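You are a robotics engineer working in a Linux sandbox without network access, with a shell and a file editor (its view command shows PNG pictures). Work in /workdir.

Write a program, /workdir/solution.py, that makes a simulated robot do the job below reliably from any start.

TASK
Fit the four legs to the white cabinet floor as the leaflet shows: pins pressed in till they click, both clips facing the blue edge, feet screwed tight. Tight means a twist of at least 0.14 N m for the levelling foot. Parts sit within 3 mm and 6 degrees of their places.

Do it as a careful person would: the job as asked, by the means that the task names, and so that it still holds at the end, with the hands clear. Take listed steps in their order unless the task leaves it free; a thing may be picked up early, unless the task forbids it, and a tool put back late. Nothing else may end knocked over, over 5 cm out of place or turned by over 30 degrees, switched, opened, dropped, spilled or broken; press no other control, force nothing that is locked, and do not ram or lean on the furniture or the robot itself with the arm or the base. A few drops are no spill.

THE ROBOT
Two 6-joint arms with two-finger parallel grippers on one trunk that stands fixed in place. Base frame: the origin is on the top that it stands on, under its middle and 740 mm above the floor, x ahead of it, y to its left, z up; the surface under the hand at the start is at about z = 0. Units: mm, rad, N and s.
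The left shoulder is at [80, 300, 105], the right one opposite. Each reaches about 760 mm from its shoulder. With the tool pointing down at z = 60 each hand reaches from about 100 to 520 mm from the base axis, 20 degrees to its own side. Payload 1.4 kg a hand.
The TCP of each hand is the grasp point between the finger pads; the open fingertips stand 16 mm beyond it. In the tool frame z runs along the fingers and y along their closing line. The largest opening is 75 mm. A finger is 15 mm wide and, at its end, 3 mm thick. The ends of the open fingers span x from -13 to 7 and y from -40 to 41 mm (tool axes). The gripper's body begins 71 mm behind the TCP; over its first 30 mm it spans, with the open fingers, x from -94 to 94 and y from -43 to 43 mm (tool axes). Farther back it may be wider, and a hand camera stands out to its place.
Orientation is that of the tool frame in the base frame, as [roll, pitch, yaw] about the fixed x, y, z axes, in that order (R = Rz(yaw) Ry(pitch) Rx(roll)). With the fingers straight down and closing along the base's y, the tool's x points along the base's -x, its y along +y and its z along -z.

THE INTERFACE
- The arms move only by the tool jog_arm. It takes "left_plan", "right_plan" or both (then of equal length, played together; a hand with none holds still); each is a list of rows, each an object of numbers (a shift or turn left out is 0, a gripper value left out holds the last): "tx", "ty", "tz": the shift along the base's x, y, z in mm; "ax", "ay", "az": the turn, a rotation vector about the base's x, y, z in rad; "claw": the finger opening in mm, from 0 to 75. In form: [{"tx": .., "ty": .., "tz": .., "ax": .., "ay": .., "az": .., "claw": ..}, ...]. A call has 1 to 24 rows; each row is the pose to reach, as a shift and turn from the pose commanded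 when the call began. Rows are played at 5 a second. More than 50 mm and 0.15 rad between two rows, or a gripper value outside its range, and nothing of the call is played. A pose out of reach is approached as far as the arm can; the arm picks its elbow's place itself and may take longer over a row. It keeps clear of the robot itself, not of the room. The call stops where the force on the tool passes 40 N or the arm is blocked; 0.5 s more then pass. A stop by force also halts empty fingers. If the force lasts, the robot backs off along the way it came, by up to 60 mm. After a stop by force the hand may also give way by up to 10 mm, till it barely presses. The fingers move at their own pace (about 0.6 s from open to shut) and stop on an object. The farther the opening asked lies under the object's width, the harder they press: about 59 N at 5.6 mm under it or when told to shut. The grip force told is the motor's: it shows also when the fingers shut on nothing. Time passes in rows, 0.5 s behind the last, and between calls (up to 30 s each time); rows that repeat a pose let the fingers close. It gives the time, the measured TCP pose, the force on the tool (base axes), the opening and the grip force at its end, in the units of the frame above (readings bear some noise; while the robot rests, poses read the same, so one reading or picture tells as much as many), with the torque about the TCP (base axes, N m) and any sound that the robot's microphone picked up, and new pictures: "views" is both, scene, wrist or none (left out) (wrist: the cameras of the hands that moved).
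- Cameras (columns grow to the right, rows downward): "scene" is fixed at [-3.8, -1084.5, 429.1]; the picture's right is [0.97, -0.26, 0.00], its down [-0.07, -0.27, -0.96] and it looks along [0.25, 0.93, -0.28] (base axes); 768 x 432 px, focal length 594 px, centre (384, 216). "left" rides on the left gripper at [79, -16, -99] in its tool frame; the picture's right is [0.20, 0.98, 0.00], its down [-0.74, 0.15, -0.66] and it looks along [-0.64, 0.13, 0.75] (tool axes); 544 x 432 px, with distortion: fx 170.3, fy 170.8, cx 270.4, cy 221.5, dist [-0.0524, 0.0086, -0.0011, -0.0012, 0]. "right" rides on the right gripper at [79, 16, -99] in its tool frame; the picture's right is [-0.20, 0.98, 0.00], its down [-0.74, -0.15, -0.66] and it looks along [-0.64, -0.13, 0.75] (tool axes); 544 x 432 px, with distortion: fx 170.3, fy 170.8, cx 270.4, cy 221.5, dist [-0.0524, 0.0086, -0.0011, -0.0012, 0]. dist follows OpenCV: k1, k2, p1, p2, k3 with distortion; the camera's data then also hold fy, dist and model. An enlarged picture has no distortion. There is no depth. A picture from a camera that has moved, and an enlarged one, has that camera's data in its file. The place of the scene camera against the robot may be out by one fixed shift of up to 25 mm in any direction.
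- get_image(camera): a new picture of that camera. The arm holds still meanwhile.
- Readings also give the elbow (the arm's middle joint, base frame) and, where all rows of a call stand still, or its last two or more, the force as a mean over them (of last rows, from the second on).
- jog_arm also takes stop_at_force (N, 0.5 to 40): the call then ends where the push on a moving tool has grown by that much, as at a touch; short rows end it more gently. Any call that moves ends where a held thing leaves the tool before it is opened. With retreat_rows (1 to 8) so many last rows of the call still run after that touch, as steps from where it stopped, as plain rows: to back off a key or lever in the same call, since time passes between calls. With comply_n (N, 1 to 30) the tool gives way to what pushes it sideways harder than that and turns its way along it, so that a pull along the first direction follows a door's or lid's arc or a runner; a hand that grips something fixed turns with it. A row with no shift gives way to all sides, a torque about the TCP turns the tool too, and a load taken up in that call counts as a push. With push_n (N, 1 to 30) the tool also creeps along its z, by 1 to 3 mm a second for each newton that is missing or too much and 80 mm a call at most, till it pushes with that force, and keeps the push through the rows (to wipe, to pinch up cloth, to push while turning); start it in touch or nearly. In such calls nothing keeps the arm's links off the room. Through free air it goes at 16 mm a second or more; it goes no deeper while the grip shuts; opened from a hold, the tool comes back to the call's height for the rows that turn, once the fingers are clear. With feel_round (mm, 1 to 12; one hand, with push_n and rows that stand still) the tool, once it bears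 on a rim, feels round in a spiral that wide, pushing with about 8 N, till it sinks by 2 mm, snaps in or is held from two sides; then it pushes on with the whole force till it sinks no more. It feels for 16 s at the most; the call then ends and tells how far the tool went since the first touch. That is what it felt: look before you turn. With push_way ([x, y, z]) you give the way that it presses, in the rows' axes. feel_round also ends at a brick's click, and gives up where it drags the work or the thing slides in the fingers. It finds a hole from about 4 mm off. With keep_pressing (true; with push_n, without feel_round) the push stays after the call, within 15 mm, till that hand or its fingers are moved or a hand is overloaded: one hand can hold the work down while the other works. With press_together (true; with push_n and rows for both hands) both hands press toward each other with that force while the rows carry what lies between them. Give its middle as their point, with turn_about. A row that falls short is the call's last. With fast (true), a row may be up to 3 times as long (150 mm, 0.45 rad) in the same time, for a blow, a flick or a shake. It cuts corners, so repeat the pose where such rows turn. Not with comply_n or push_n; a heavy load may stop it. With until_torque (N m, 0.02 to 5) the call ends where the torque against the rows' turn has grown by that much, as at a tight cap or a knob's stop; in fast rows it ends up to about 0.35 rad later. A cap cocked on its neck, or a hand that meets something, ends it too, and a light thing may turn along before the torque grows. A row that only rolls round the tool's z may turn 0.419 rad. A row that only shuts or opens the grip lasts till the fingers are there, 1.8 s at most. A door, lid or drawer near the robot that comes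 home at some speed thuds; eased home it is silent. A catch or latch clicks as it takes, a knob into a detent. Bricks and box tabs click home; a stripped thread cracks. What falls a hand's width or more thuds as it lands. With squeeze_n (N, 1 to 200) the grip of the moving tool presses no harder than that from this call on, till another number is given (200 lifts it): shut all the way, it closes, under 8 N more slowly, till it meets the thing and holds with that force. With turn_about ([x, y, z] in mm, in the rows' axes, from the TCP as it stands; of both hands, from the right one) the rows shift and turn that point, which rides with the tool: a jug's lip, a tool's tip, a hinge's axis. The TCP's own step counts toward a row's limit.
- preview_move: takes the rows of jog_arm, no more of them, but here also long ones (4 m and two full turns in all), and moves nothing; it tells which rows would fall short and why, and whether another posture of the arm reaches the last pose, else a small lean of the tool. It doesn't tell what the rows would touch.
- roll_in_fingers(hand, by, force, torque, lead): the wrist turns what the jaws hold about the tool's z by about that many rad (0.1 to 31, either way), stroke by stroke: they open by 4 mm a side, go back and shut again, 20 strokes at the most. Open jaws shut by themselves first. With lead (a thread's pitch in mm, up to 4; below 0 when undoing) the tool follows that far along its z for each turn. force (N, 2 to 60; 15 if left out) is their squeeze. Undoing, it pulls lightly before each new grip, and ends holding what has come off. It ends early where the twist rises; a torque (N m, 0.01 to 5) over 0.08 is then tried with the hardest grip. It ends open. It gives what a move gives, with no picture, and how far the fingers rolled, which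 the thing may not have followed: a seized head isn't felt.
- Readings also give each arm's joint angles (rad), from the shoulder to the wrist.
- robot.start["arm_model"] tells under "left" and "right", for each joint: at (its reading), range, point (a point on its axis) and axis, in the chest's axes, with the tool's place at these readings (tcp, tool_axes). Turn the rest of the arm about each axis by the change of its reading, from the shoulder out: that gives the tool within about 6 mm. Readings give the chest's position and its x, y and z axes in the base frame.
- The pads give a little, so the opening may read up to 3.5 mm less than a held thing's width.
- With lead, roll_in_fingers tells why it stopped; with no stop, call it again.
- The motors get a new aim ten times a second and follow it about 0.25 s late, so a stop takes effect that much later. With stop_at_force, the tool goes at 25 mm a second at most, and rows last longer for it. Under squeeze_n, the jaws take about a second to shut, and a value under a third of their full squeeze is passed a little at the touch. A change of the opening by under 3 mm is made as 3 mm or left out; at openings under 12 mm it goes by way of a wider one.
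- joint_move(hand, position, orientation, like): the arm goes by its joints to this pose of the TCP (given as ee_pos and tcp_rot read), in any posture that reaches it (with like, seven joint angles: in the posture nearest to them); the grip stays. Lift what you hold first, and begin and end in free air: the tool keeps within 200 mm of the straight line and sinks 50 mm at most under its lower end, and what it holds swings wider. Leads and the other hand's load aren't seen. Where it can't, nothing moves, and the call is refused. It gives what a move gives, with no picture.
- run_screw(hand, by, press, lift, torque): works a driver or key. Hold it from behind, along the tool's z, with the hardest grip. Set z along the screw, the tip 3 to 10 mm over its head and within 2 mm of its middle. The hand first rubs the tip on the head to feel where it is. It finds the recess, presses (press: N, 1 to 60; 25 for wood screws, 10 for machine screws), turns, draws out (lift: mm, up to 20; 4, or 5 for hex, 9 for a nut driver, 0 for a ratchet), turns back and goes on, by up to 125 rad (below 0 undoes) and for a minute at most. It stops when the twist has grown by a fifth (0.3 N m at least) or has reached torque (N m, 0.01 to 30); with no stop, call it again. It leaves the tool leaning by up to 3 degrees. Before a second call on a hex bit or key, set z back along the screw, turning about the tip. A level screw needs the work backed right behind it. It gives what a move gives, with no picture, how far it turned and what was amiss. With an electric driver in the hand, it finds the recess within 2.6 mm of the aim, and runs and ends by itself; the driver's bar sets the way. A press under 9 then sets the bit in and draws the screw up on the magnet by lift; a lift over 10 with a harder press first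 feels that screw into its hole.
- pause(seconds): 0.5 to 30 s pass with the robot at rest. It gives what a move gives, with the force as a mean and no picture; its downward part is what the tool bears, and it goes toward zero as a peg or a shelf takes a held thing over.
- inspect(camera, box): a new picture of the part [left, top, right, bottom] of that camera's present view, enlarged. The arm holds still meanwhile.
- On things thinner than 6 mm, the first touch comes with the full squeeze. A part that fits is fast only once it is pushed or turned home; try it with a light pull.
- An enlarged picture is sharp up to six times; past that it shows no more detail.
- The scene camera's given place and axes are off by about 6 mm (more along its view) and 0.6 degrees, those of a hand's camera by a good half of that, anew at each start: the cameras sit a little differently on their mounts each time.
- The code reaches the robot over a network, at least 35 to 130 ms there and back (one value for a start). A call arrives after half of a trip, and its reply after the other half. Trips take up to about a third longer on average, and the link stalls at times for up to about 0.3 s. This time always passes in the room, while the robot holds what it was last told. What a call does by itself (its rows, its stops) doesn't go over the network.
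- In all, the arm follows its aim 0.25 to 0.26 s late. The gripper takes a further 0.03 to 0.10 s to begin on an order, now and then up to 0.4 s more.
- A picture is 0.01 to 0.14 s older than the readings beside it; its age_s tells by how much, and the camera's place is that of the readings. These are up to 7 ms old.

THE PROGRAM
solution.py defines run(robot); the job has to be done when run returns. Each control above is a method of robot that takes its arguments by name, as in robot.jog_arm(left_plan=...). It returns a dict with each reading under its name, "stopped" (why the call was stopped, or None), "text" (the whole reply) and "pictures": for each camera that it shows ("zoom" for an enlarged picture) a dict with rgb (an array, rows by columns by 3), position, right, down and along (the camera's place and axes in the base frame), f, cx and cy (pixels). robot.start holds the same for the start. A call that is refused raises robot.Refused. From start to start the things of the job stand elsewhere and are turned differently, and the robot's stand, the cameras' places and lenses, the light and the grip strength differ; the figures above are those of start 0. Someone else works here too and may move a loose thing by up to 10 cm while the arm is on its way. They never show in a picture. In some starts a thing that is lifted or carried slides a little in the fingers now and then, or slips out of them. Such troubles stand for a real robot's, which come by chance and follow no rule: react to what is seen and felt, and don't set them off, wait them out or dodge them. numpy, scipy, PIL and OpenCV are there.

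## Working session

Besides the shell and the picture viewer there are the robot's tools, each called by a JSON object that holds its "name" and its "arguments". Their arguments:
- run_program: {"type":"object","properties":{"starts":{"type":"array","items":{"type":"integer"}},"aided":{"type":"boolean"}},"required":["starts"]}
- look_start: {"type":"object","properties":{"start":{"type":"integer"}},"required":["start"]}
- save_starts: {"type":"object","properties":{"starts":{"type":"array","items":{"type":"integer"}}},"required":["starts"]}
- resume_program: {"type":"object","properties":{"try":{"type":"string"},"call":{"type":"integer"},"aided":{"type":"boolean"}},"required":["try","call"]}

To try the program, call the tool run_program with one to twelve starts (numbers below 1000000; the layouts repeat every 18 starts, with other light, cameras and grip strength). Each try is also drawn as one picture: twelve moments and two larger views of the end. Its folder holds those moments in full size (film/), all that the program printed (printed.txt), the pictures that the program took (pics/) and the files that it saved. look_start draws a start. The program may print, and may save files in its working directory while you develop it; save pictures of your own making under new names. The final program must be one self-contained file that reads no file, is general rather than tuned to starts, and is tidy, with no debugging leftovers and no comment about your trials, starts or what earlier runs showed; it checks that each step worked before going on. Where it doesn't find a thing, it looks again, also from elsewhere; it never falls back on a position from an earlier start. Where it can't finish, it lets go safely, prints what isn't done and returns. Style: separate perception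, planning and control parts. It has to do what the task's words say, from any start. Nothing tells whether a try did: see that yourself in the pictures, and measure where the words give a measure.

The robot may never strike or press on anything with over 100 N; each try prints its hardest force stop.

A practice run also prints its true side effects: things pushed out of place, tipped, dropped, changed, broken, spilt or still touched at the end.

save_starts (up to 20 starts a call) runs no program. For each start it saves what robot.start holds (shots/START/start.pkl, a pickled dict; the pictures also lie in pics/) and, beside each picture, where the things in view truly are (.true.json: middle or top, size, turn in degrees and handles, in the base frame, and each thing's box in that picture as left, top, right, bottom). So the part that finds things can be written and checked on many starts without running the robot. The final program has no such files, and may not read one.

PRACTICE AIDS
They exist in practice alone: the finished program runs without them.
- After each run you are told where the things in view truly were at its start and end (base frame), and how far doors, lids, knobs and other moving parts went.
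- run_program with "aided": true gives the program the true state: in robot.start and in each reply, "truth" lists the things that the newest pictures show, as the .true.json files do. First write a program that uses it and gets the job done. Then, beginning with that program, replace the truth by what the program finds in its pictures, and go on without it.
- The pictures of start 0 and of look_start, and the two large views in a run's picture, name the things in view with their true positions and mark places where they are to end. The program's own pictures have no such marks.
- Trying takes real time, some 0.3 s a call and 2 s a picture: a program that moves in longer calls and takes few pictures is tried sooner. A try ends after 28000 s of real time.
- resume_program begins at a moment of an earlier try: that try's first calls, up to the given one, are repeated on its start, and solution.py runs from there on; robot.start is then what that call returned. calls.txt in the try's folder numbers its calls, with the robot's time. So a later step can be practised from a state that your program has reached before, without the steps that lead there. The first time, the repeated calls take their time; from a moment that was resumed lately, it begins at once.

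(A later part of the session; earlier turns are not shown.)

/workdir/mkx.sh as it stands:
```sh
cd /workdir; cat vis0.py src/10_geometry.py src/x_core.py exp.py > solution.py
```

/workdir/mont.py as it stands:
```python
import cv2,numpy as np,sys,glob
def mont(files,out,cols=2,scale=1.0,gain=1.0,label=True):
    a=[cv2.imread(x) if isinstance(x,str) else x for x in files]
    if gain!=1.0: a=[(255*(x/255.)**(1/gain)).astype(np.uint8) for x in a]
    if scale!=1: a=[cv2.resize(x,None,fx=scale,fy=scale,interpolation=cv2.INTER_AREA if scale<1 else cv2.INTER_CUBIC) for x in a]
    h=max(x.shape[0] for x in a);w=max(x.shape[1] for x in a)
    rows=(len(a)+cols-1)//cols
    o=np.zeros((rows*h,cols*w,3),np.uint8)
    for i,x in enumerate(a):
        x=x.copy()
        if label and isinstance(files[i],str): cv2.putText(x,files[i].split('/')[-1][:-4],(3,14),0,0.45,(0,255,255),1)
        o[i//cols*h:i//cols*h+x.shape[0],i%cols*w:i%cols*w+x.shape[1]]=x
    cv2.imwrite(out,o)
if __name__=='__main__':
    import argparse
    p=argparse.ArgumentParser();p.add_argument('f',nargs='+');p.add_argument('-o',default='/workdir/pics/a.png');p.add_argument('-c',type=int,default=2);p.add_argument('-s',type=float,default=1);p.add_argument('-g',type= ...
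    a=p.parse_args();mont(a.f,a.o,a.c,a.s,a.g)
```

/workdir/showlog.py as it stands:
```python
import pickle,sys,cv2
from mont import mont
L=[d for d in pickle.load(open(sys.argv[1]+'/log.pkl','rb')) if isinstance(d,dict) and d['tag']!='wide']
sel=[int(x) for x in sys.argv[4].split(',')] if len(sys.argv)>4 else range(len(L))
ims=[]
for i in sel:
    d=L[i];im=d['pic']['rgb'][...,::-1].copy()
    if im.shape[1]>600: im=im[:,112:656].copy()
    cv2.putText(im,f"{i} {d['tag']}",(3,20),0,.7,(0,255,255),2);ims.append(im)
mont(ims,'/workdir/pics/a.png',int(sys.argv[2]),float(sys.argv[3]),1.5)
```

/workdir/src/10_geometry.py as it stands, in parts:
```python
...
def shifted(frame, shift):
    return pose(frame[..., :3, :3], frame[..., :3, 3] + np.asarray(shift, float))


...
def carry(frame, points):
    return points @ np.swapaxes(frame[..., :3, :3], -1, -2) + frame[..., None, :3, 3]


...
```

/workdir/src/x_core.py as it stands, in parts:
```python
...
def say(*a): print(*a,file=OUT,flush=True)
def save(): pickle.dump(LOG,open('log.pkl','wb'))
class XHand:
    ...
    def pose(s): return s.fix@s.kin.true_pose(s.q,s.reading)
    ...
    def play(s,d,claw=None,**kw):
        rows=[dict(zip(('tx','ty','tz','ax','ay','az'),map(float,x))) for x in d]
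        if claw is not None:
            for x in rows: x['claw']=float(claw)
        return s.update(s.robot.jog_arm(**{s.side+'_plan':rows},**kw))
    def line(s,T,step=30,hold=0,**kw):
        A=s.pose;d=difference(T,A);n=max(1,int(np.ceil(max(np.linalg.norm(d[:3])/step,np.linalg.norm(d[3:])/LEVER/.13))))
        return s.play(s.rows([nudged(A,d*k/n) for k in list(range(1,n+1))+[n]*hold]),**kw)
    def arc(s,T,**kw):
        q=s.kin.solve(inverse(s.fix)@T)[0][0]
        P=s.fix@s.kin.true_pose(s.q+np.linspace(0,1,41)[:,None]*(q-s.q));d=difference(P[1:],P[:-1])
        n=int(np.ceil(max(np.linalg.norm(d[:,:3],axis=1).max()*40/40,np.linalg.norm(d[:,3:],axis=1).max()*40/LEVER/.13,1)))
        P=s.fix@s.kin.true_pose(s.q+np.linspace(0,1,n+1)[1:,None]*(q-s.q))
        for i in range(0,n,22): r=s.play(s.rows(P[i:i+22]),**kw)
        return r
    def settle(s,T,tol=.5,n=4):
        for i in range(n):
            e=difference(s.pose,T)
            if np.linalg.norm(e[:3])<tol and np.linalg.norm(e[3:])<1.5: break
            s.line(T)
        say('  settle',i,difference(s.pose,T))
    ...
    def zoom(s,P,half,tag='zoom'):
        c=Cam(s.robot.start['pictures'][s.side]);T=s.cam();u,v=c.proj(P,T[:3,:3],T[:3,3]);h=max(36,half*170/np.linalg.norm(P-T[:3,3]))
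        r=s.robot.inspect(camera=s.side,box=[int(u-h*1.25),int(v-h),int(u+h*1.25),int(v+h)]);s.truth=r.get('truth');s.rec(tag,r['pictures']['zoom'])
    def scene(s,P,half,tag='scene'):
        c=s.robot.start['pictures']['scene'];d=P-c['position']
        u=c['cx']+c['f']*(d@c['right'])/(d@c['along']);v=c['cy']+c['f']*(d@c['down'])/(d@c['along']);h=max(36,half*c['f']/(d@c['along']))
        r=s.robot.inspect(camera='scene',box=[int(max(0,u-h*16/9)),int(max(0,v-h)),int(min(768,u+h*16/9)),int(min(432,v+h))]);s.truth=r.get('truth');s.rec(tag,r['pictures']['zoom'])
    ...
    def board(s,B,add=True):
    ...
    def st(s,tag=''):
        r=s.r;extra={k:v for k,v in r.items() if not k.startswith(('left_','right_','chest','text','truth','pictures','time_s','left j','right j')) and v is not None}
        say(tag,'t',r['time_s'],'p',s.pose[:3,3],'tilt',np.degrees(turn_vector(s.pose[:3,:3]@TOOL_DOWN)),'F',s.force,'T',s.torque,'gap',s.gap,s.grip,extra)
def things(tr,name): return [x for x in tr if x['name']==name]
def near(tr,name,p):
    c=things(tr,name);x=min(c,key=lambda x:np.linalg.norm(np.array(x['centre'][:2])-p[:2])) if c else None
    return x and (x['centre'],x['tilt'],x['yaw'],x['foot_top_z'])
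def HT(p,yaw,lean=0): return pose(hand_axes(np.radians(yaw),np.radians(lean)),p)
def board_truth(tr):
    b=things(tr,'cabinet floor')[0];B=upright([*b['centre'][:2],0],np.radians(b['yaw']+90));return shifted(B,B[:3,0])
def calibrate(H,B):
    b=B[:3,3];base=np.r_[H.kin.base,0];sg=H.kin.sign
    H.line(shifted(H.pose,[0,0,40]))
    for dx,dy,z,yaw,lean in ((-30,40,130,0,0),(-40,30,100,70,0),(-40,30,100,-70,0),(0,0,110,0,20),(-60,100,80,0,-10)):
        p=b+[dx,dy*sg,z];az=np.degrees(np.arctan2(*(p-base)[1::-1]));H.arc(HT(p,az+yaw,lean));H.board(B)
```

```bash
cd /workdir; R=$(ls -d runs/* | tail -1); grep -v "^left_\|^right_\|^chest" $R/out.txt; python3 showlog.py $R 3 0.8
```

```text
unreachable [396.3  296.22 145.77]
  board True [ 3.45 -0.54 -4.36  2.92  0.69 -3.43] 0.27 0.08 264 266
  board True [ 1.35  0.47 -0.65  0.57 -1.54 -0.77] 0.21 0.12 256 261
  board True [ 0.07  1.27 -0.85 -1.14  0.06  1.32] 0.21 0.13 258 259
  board True [ 0.92 -1.79 -0.14  0.26 -0.15 -0.96] 0.22 0.1 226 226
  board True [ 0.06 -0.81 -0.15  0.04 -0.28 -0.28] 0.48 0.09 150 150
  settle 3 [ 0.89  0.99  9.81  0.01 -0.25  0.13]
pre t 25.2 p [216.89 262.99  44.81] tilt [  0.01  -0.07 -19.96] F [-0.5  0.   1.5] T [0.02 0.01 0.  ] gap 60.0 0.1 {'left hand out of reach, approached as far as the arm can': "row 1 (row 1: the arm would meet the robot's body; short by 10.0 mm and 0.0 rad)"}
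grip t 26.9 p [216.01 263.    43.41] tilt [ -0.12   0.18 -20.08] F [ 0.6 -0.3  1.1] T [ 0.02  0.02 -0.03] gap 41.8 50.8 {}
lift t 28.2 p [215.72 262.27  91.5 ] tilt [ -0.09   0.35 -20.25] F [-3.   1.4 -2.7] T [ 0.01 -0.08 -0.02] gap 41.8 50.9 {}
unreachable [270.12  88.69  78.03]
  settle 3 [ 0.1   0.32 -0.01 -0.68  0.21  0.79]
  board True [-0.78 -1.62  1.21  1.25 -0.06 -0.13] 0.69 0.11 147 153
([210.0, 149.0, 57.0], 3, -116.0, [38.0, 76.0]) [210.13 148.65  18.  ]
  settle 5 [-0.4   0.38 -0.08  0.6   0.88 -1.34]
([211.0, 149.0, 31.0], 2, -116.0, [12.0, 50.0])
down35 t 43.5 p [210.11 148.6   53.8 ] tilt [ -0.09  -0.07 -45.16] F [ 1.1 -0.4  0.2] T [0.09 0.02 0.01] gap 41.8 50.7 {}
down32 t 44.4 p [209.83 148.34  51.9 ] tilt [  0.09  -0.15 -44.87] F [0.5 1.  1.3] T [-0.02  0.04  0.02] gap 41.8 50.6 {}
down29 t 45.2 p [210.41 149.23  50.92] tilt [ -0.07  -0.22 -44.65] F [-0.1 -1.   8.3] T [ 0.16 -0.15  0.05] gap 41.8 50.8 {}
down26 t 46.2 p [209.92 148.25  50.3 ] tilt [ -0.07  -0.21 -44.87] F [ 1.8 -1.8 12.3] T [ 0.29 -0.12  0.01] gap 41.7 50.9 {}
down23 t 47.2 p [209.82 147.79  48.38] tilt [ -0.19  -0.35 -44.87] F [ 0.4 -1.  19.2] T [ 0.19 -0.14 -0.01] gap 41.7 49.8 {}
down20 t 48.3 p [210.01 148.29  47.49] tilt [ -0.25  -0.2  -44.87] F [-0.8 -0.6 27.1] T [ 0.04 -0.12  0.02] gap 41.7 50.0 {}
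down17 t 49.4 p [208.48 149.81  42.85] tilt [ -0.02   0.4  -45.33] F [-0.4 -1.1 33.8] T [0.17 0.01 0.  ] gap 41.7 49.8 {}
down14 t 50.5 p [208.41 149.27  35.86] tilt [  0.13   0.47 -45.44] F [ 0.   0.3 36. ] T [ 0.13 -0.04 -0.06] gap 41.7 49.7 {}
([211.0, 149.0, 25.0], 0, -115.0, [7.0, 42.0]) [289.    57.93   0.  ]
push t 52.4 p [210.36 148.18  38.43] tilt [ -0.19  -0.02 -45.33] F [-0.6 -0.2 24.1] T [ 0.19 -0.04 -0.03] gap 41.7 50.3 {}
time_s: 52.4
left joints allow a turn about the tool's z of: [2.269, -2.094]
([211.0, 149.0, 25.0], 0, -115.0, [7.0, 42.0]) [289.    57.93   0.  ]
still t 53.4 p [210.36 147.86  39.11] tilt [ -0.33  -0.35 -45.45] F [-0.4  0.9 26. ] T [ 0.06  0.   -0.02] gap 41.7 50.1 {}
open t 54.9 p [209.58 148.93  41.14] tilt [ -0.02   0.09 -45.56] F [0.2 0.1 0.8] T [0.04 0.06 0.  ] gap 59.7 0.1 {}
up t 56.0 p [209.94 148.02  58.33] tilt [  0.11   0.73 -45.26] F [ 0.6 -0.7 -1. ] T [-0.06 -0.03 -0.01] gap 59.7 0.1 {}
([210.0, 150.0, 25.0], 0, -115.0, [7.0, 42.0]) [289.    57.93   0.  ]
```

View /workdir/pics/a.png

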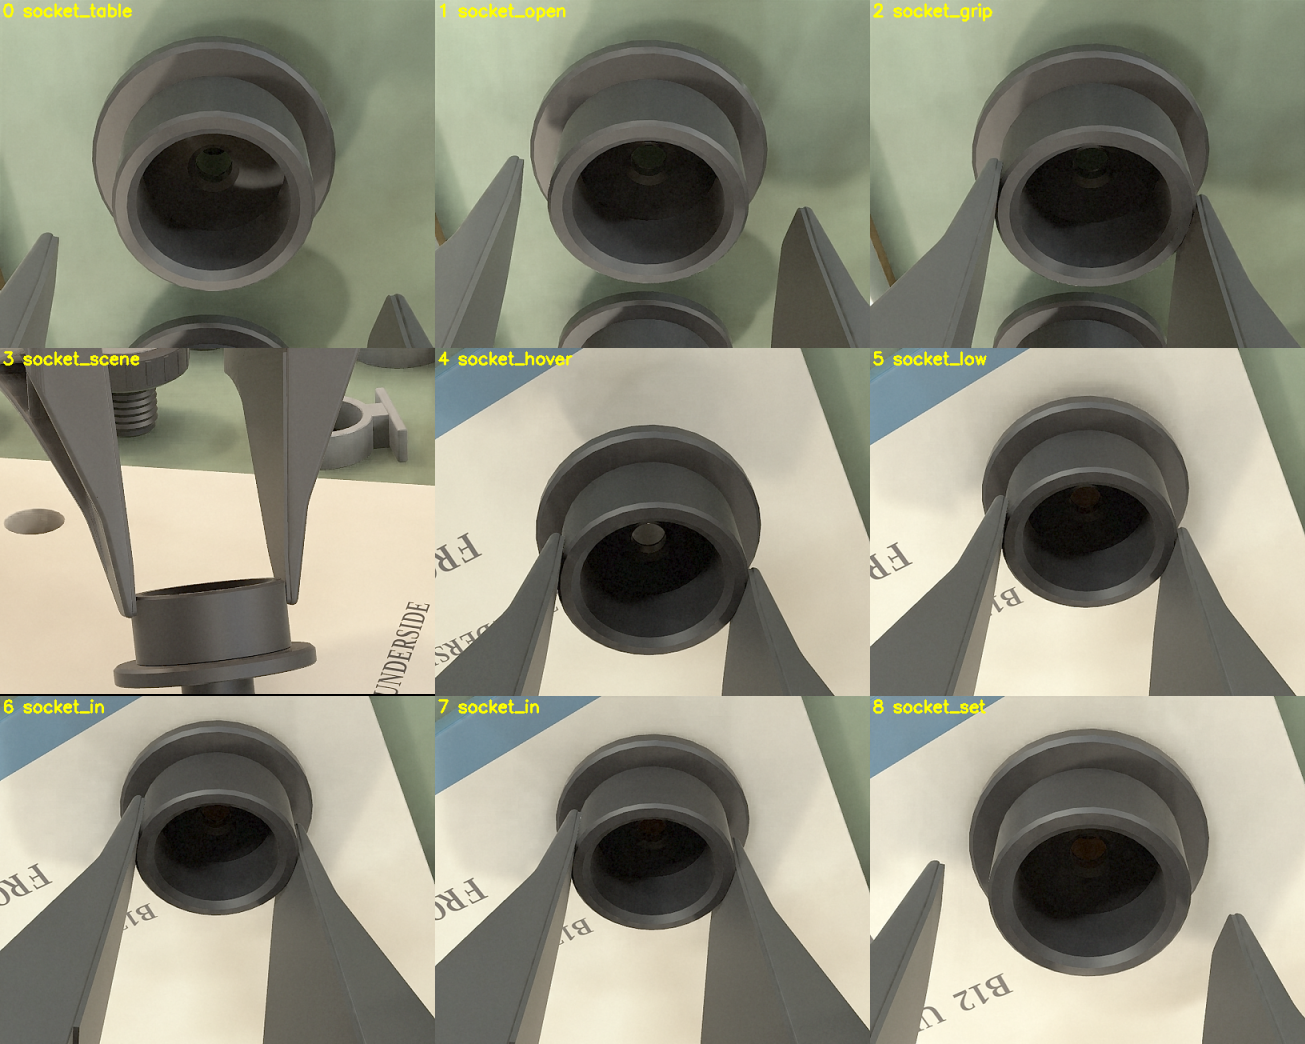

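```bash
cd /workdir
cat >> src/x_core.py <<'EOF'
def pick(H,name,p,z,yaw,w,tag,zs=110):
    H.arc(HT(p+[0,0,max(zs,z+50)],yaw),claw=w+20);H.line(HT(p+[0,0,z+35],yaw));H.zoom(p+[0,0,z*.6],48,tag+'_table')
    T=HT(p+[0,0,z],yaw);H.line(T);H.settle(T,.6,3);H.st('pre')
    H.play(np.zeros((1,6)),claw=0);H.st('grip');H.zoom(p+[0,0,z*.6],45,tag+'_grip');say(near(H.truth,name,p))
    H.line(shifted(T,[0,0,50]));H.st('lift')
def held(H,name,tag,half=45,dz=-15):
    H.zoom(H.pose[:3,3]+[0,0,dz],half,tag);x=min(things(H.truth,name),key=lambda x:np.linalg.norm(np.array(x['centre'])-H.pose[:3,3]))
    say('   held',np.array(x['centre'])-H.pose[:3,3],x['tilt'],x['centre'],x['foot_top_z'],x['yaw'],'board',board_truth(H.truth)[:2,3],things(H.truth,'cabinet floor')[0]['yaw']);return np.array(x['centre'])-H.pose[:3,3]
def shove(H,steps,fmax=32):
    tot=0
    for dz in steps:
        H.play(np.array([[0,0,-dz/2,0,0,0],[0,0,-dz,0,0,0]]));tot+=dz;H.st('  push%d'%tot)
        if H.r['stopped'] or H.force[2]>fmax: break
    return tot
def unload(H):
    H.play(np.array([[0,0,min(45,max(0,H.force[2]*.9)),0,0,0]]));H.st('unload')
EOF
cat > exp.py <<'EOF'
def run(robot):
    H=XHand(robot,'left');tr=robot.start['truth'];B=board_truth(tr);calibrate(H,B)
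    try:
        h=carry(B,np.array([[85,85,18.]]))[0];yaw=20
        def P(name,i): return np.array(things(tr,name)[i]['centre'])*[1,1,0]
        def insert(name,tag,z,steps,w):
            H.arc(HT(h+[-40,0,z+35],yaw));H.scene(H.pose[:3,3]+[0,0,-18],40,tag+'_scene')
            H.line(HT(h+[0,0,z+20],yaw));H.board(B);o=held(H,name,tag+'_hover');o[2]=0
            T=HT(h+[0,0,z]-o,yaw);H.line(T);H.settle(T,.3,4)
            shove(H,steps);held(H,name,tag+'_in');unload(H);H.play(np.zeros((1,6)),claw=w+16);H.st('open')
            H.line(shifted(H.pose,[0,0,40]));H.st('up');held(H,name,tag+'_set',dz=-45)
        pick(H,'leg socket',P('leg socket',3),33,yaw,42,'socket');insert('leg socket','socket',36,[4]*12,42)
        pick(H,'locking pin',P('locking pin',0),43,-10,16,'pin');insert('locking pin','pin',50,[4]*16,16)
        pick(H,'leg tube',P('leg tube',0),65,yaw,31,'tube',130);insert('leg tube','tube',104,[8,8]+[4]*16,31)
    finally: save()
EOF
sh mkx.sh
```

```text
(no output)
```

{"name": "run_program", "arguments": {"starts": [10], "aided": true}}

```text
start 10: the program ran to its end; ended at 115 s after 132 calls; force stops 0; side effects: none; picture: runs/008_start10/film.png
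truly, at the start (base frame, mm): cabinet floor middle [300.0, 365.0, 9.0], turned -86.0 degrees; leg socket middle [100.0, 457.0, 18.0], turned -73.0 degrees; leg tube middle [370.0, 541.0, 40.0], turned -92.0 degrees; toe kick clip middle [264.0, 143.0, 7.0], turned -88.0 degrees; leg socket middle [118.0, 608.0, 18.0], turned -86.0 degrees; leg tube middle [385.0, 632.0, 40.0], turned -101.0 degrees; toe kick clip middle [259.0, 52.0, 7.0], turned -93.0 degrees; leg socket middle [205.0, 565.0, 18.0], turned -105.0 degrees; leg tube middle [429.0, 556.0, 40.0], turned -71.0 degrees; leg socket middle [283.0, 557.0, 18.0], turned -81.0 degrees; leg tube middle [445.0, 639.0, 40.0], turned -89.0 degrees; locking pin middle [195.0, 184.0, 27.0], turned -90.0 degrees; levelling foot middle [342.0, 160.0, 19.0], turned -101.0 degrees; locking pin middle [195.0, 138.0, 27.0], turned -90.0 degrees; levelling foot middle [351.0, 65.0, 19.0], turned -102.0 degrees; locking pin middle [195.0, 92.0, 27.0], turned -90.0 degrees
truly, at the end (base frame, mm): cabinet floor middle [301.0, 365.0, 9.0], turned -86.0 degrees; leg socket middle [100.0, 457.0, 18.0], turned -73.0 degrees; leg tube middle [318.0, 418.0, 34.0], turned -57.0 degrees; toe kick clip middle [264.0, 143.0, 7.0], turned -88.0 degrees; leg socket middle [118.0, 608.0, 18.0], turned -86.0 degrees; leg tube middle [385.0, 632.0, 40.0], turned -101.0 degrees; toe kick clip middle [259.0, 52.0, 7.0], turned -93.0 degrees; leg socket middle [205.0, 565.0, 18.0], turned -105.0 degrees; leg tube middle [429.0, 556.0, 40.0], turned -71.0 degrees; leg socket middle [381.0, 458.0, 25.0], turned -85.0 degrees; leg tube middle [445.0, 639.0, 40.0], turned -89.0 degrees; locking pin middle [385.0, 456.0, 39.0], turned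 14.0 degrees; levelling foot middle [342.0, 160.0, 19.0], turned -101.0 degrees; locking pin middle [195.0, 138.0, 27.0], turned -90.0 degrees; levelling foot middle [351.0, 65.0, 19.0], turned -102.0 degrees; locking pin middle [195.0, 92.0, 27.0], turned -90.0 degrees
```

```bash
cd /workdir; R=$(ls -d runs/* | tail -1); grep -v "^left_\|^right_\|^chest" $R/out.txt | sed 's/tilt \[[^]]*\]//; s/T \[[^]]*\]//; s/{}//'; python3 showlog.py $R 6 0.48
```

```text
unreachable [397.09 296.32 149.37]
  board True [10.88 -1.46  3.95 -7.61 11.94 -3.66] 0.27 0.12 276 276
  board True [-3.07  4.29  0.15  0.35 -2.28  0.97] 0.24 0.13 187 187
  board True [-0.16  0.68  0.83  0.5  -0.14  0.96] 0.2 0.11 264 267
  board True [ 0.84  0.26 -0.34  0.67 -0.77  1.05] 0.22 0.13 213 213
  board True [ 1.34 -0.02 -0.54  0.43 -0.74 -0.94] 0.29 0.11 148 150
  settle 2 [ 1.28 -0.27  4.95  0.59 -2.1   0.74]
pre t 20.4 p [284.28 556.73  37.95]  F [-0.8  1.5 12.1]  gap 61.9 0.0 
grip t 21.9 p [286.56 554.29  37.61]  F [-1.4 -2.5 12.1]  gap 42.2 55.9 
([286.0, 552.0, 18.0], 1, -82.0, [0.0, 36.0])
lift t 22.9 p [277.2  556.54  60.81]  F [-1.9 -2.5 -1. ]  gap 42.2 55.8 
  board True [ 0.01  0.02 -0.3   0.19  0.34 -0.22] 0.48 0.13 103 103
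   held [ -0.99  -0.2  -21.25] 1 [380.0, 456.0, 56.0] [38.0, 74.0] -82.0 board [301.   365.07] -86.0
  settle 3 [-1.74  0.03  1.13 -0.5   0.3   0.89]
  push4 t 30.6 p [379.4  455.56  55.13]  F [ 0.7 -0.3  7.6]  gap 42.2 56.5 
  push8 t 31.6 p [379.5  455.65  54.72]  F [0.3 0.4 9.9]  gap 42.2 56.1 
  push12 t 32.5 p [379.54 454.88  54.85]  F [ 3.6  2.1 10.7]  gap 42.2 55.8 
  push16 t 33.5 p [379.2  455.14  54.03]  F [-0.4 -0.1 12.1]  gap 42.2 56.2 
  push20 t 34.5 p [378.88 455.23  53.84]  F [ 0.6  0.3 14.1]  gap 42.2 55.3 
  push24 t 35.4 p [378.77 455.48  53.53]  F [-0.9 -0.4 15. ]  gap 42.2 55.3 
  push28 t 36.4 p [378.92 454.59  53.19]  F [ 0.5  0.1 18.7]  gap 42.2 55.7 
  push32 t 37.4 p [378.09 456.41  53.02]  F [ 1.   0.4 21.8]  gap 42.2 56.2 
  push36 t 38.3 p [378.51 455.34  52.88]  F [ 2.6  1.4 21.5]  gap 42.2 55.6 
  push40 t 39.3 p [378.22 455.81  52.47]  F [ 0.6  0.1 23.1]  gap 42.2 55.6 
  push44 t 40.5 p [378.13 456.    52.13]  F [-1.8  0.6 23.7]  gap 42.2 55.6 
  push48 t 41.4 p [377.63 455.8   51.62]  F [ 0.2  0.5 26.8]  gap 42.2 55.9 
   held [ -0.63  -0.8  -15.62] 1 [377.0, 455.0, 36.0] [18.0, 53.0] -82.0 board [301.   365.07] -86.0
unload t 42.2 p [377.97 454.87  53.6 ]  F [-4.2 -1.5 12.5]  gap 42.2 55.5 
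open t 43.6 p [375.25 453.82  55.8 ]  F [-0.3 -0.3  0. ]  gap 58.1 0.1 
up t 44.6 p [382.91 457.8   60.69]  F [-3.8 -1.  -2.3]  gap 58.1 0.1 
   held [ -1.91   0.2  -35.69] 0 [381.0, 458.0, 25.0] [7.0, 42.0] -85.0 board [301.   365.07] -86.0
  settle 2 [-0.29  0.5  -0.99  0.36  0.41 -0.32]
pre t 51.9 p [194.71 184.5   42.01]  F [ 0.2 -0.2  0. ]  gap 36.0 0.1 
grip t 52.9 p [195.59 183.2   42.59]  F [-0.9  2.5  0.1]  gap 15.0 55.3 
([195.0, 184.0, 27.0], 0, -90.0, [5.0, 49.0])
lift t 53.9 p [194.46 185.39  90.35]  F [ 0.9  0.3 -2.2]  gap 15.0 56.2 
  board True [-0.21  1.31 -0.12  0.28 -1.31  0.45] 0.38 0.1 122 125
   held [ -3.05   0.47 -13.88] 0 [376.0, 457.0, 76.0] [54.0, 98.0] -59.0 board [301.   365.07] -86.0
  settle 3 [-0.2  -0.1  -0.46 -0.12  0.58  0.17]
  push4 t 63.1 p [383.15 455.35  63.8 ]  F [-0.4  0.8 -0.7]  gap 14.6 56.3 
  push8 t 64.1 p [383.11 454.53  59.4 ]  F [2.3 2.2 2.5]  gap 14.6 56.3 
  push12 t 65.0 p [383.31 454.22  59.27]  F [4.9 1.9 4.3]  gap 14.6 56.0 
  push16 t 66.1 p [383.22 454.33  58.89]  F [2.5 1.5 7.3]  gap 14.6 55.9 
  push20 t 67.0 p [383.2  454.31  58.45]  F [2.3 2.5 8.7]  gap 14.6 56.8 
  push24 t 68.0 p [382.92 453.97  58.22]  F [3.3 2.  9. ]  gap 14.6 55.7 
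  push28 t 69.0 p [382.71 454.16  57.81]  F [ 2.8  1.2 10.3]  gap 14.6 56.2 
  push32 t 69.9 p [382.37 454.33  57.84]  F [ 2.2  0.6 13.4]  gap 14.6 55.7 
  push36 t 70.9 p [382.29 454.63  57.63]  F [ 1.9  2.6 15.3]  gap 14.6 56.0 
  push40 t 71.8 p [382.36 454.24  57.29]  F [ 2.5  1.7 17.7]  gap 14.6 56.2 
  push44 t 72.8 p [382.05 454.41  57.04]  F [ 2.8  1.  18. ]  gap 14.6 55.7 
  push48 t 73.8 p [381.89 454.18  56.76]  F [ 3.   1.9 19.4]  gap 14.6 55.8 
  push52 t 74.7 p [381.9  454.18  56.13]  F [ 0.5  0.8 21.6]  gap 14.6 56.5 
  push56 t 75.7 p [381.73 454.85  55.91]  F [ 1.8  1.9 24.5]  gap 14.6 56.0 
  push60 t 76.7 p [381.29 454.93  55.54]  F [-0.2  0.  26.5]  gap 14.6 55.8 
  push64 t 77.6 p [381.57 454.35  55.31]  F [-0.9 -0.7 26.6]  gap 14.6 55.9 
   held [ -2.57  -1.35 -10.31] 3 [379.0, 453.0, 45.0] [23.0, 67.0] -59.0 board [301.   365.07] -86.0
unload t 78.4 p [381.78 453.69  57.16]  F [-6.3 -1.8 12.4]  gap 14.6 55.9 
open t 79.8 p [381.56 453.62  60.42]  F [-0.5  0.   0.9]  gap 31.6 0.1 
up t 80.8 p [381.32 454.19  67.72]  F [-4.1 -1.9 -1.9]  gap 31.6 0.0 
   held [  2.68   2.81 -28.72] 50 [384.0, 457.0, 39.0] [17.0, 61.0] -1.0 board [301.   365.07] -86.0
  settle 2 [ 0.68  0.02  1.53  1.29 -0.75 -0.3 ]
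pre t 86.4 p [370.68 541.02  66.53]  F [ 0.5 -1.2 -0.1]  gap 50.7 0.0 
grip t 87.4 p [370.49 542.18  66.48]  F [0.  0.3 0.3]  gap 30.9 56.2 
([373.0, 543.0, 41.0], 1, -94.0, [0.0, 81.0])
lift t 88.7 p [369.51 541.43 113.97]  F [-7.  -4.6 -3.6]  gap 30.9 55.9 
  board True [-0.86  1.12 -0.06 -0.24 -0.57  0.32] 0.54 0.07 138 141
   held [  2.38   1.97 -24.75] 1 [379.0, 458.0, 119.0] [79.0, 159.0] -93.0 board [301.   365.07] -86.0
  settle 3 [ 0.47 -0.47  0.73  0.63 -0.31 -0.35]
  push8 t 96.1 p [374.23 452.11 117.28]  F [1.7 1.1 2.2]  gap 30.9 56.2 
  push16 t 97.0 p [368.19 450.32 110.99]  F [4.6 2.7 4.4]  gap 30.9 55.8 
  push20 t 98.0 p [365.98 448.44 107.98]  F [1.7 0.1 3. ]  gap 30.9 56.4 
  push24 t 99.0 p [366.04 447.95 107.07]  F [1.5 0.6 7. ]  gap 30.9 55.6 
  push28 t 99.9 p [365.63 447.93 106.8 ]  F [1.7 1.8 8.4]  gap 30.9 56.0 
  push32 t 100.9 p [364.86 447.97 106.31]  F [-1.   0.8  9.9]  gap 30.9 55.8 
  push36 t 101.9 p [364.65 447.85 105.86]  F [ 0.4  0.8 12. ]  gap 30.6 56.3 
  push40 t 102.8 p [364.41 447.72 105.75]  F [ 0.8  0.8 13.2]  gap 30.6 55.9 
  push44 t 103.8 p [364.23 447.02 105.09]  F [ 1.4  0.8 15.5]  gap 30.6 55.5 
  push48 t 104.7 p [363.47 447.36 104.75]  F [-0.9  0.4 16.4]  gap 30.6 56.1 
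  push52 t 105.7 p [363.4  447.82 104.43]  F [-0.2  0.6 19.2]  gap 30.6 55.9 
  push56 t 106.6 p [362.94 447.89 104.03]  F [-2.3 -0.8 18.1]  gap 30.6 56.0 
  push60 t 107.6 p [363.11 447.1  103.58]  F [-0.9 -0.3 22.6]  gap 30.6 55.9 
  push64 t 108.6 p [362.7  447.56 103.44]  F [ 0.4 -0.1 23.7]  gap 30.6 56.1 
  push68 t 109.5 p [362.26 446.67 102.61]  F [-0.3  0.4 25.8]  gap 30.6 56.3 
  push72 t 110.5 p [361.67 446.56 102.07]  F [-1.1 -0.2 26.1]  gap 30.6 55.9 
  push76 t 111.4 p [361.17 446.14 101.18]  F [-0.2  0.7 28.3]  gap 30.6 55.4 
  push80 t 112.4 p [360.67 446.5  100.35]  F [-1.9 -0.8 29.4]  gap 30.6 55.9 
   held [  3.33   0.5  -18.35] 1 [364.0, 447.0, 82.0] [41.0, 122.0] -94.0 board [302.   365.07] -86.0
unload t 113.2 p [362.49 447.06 104.01]  F [-4.7 -2.5 15. ]  gap 30.6 56.0 
open t 114.2 p [376.59 453.46  74.4 ]  F [0.9 0.  1.8]  gap 46.6 0.0 
up t 115.2 p [377.76 454.52 109.14]  F [-2.2 -1.3 -1.7]  gap 46.6 0.0 
   held [-59.76 -36.52 -75.14] 90 [318.0, 418.0, 34.0] [13.0, 55.0] -57.0 board [302.   365.07] -86.0
```

View /workdir/pics/a.png

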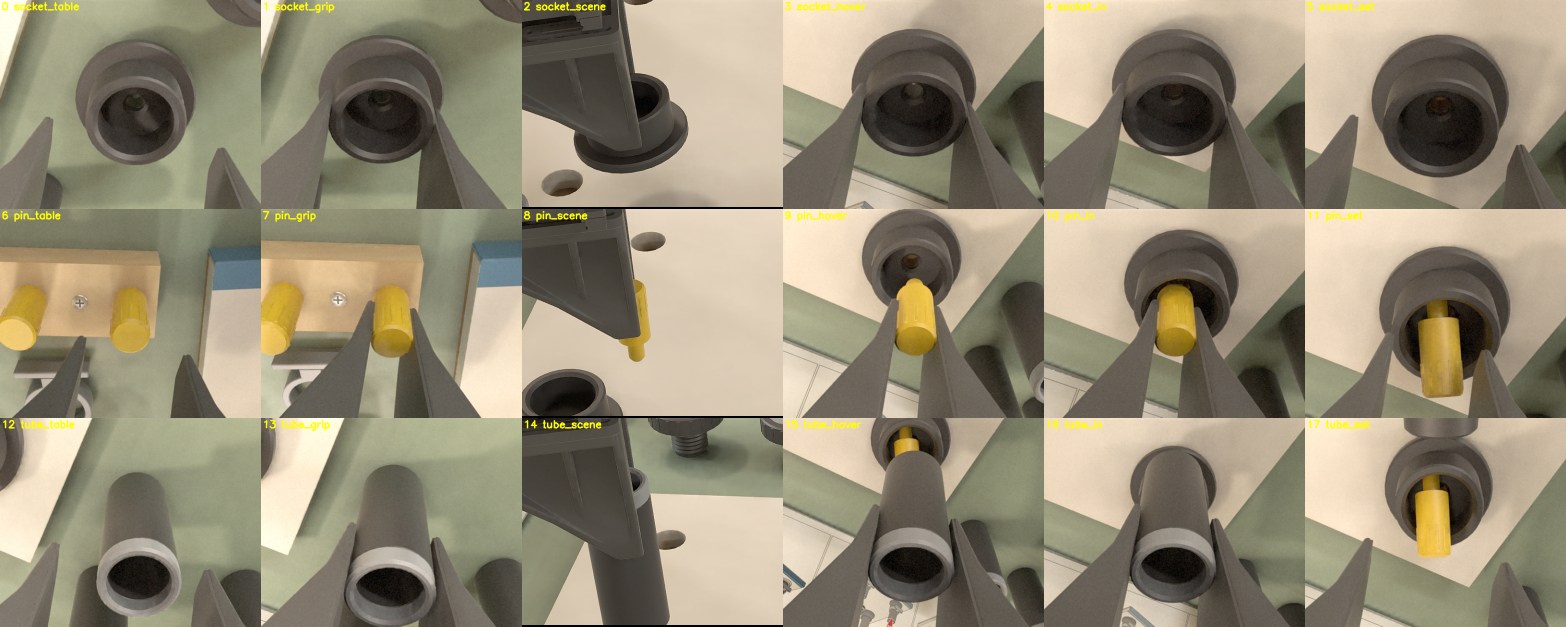

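```bash
cd /workdir; python3 showlog.py runs/008_start10 3 0.95 0,8,9,11,12,15
```

```text
(no output)
```

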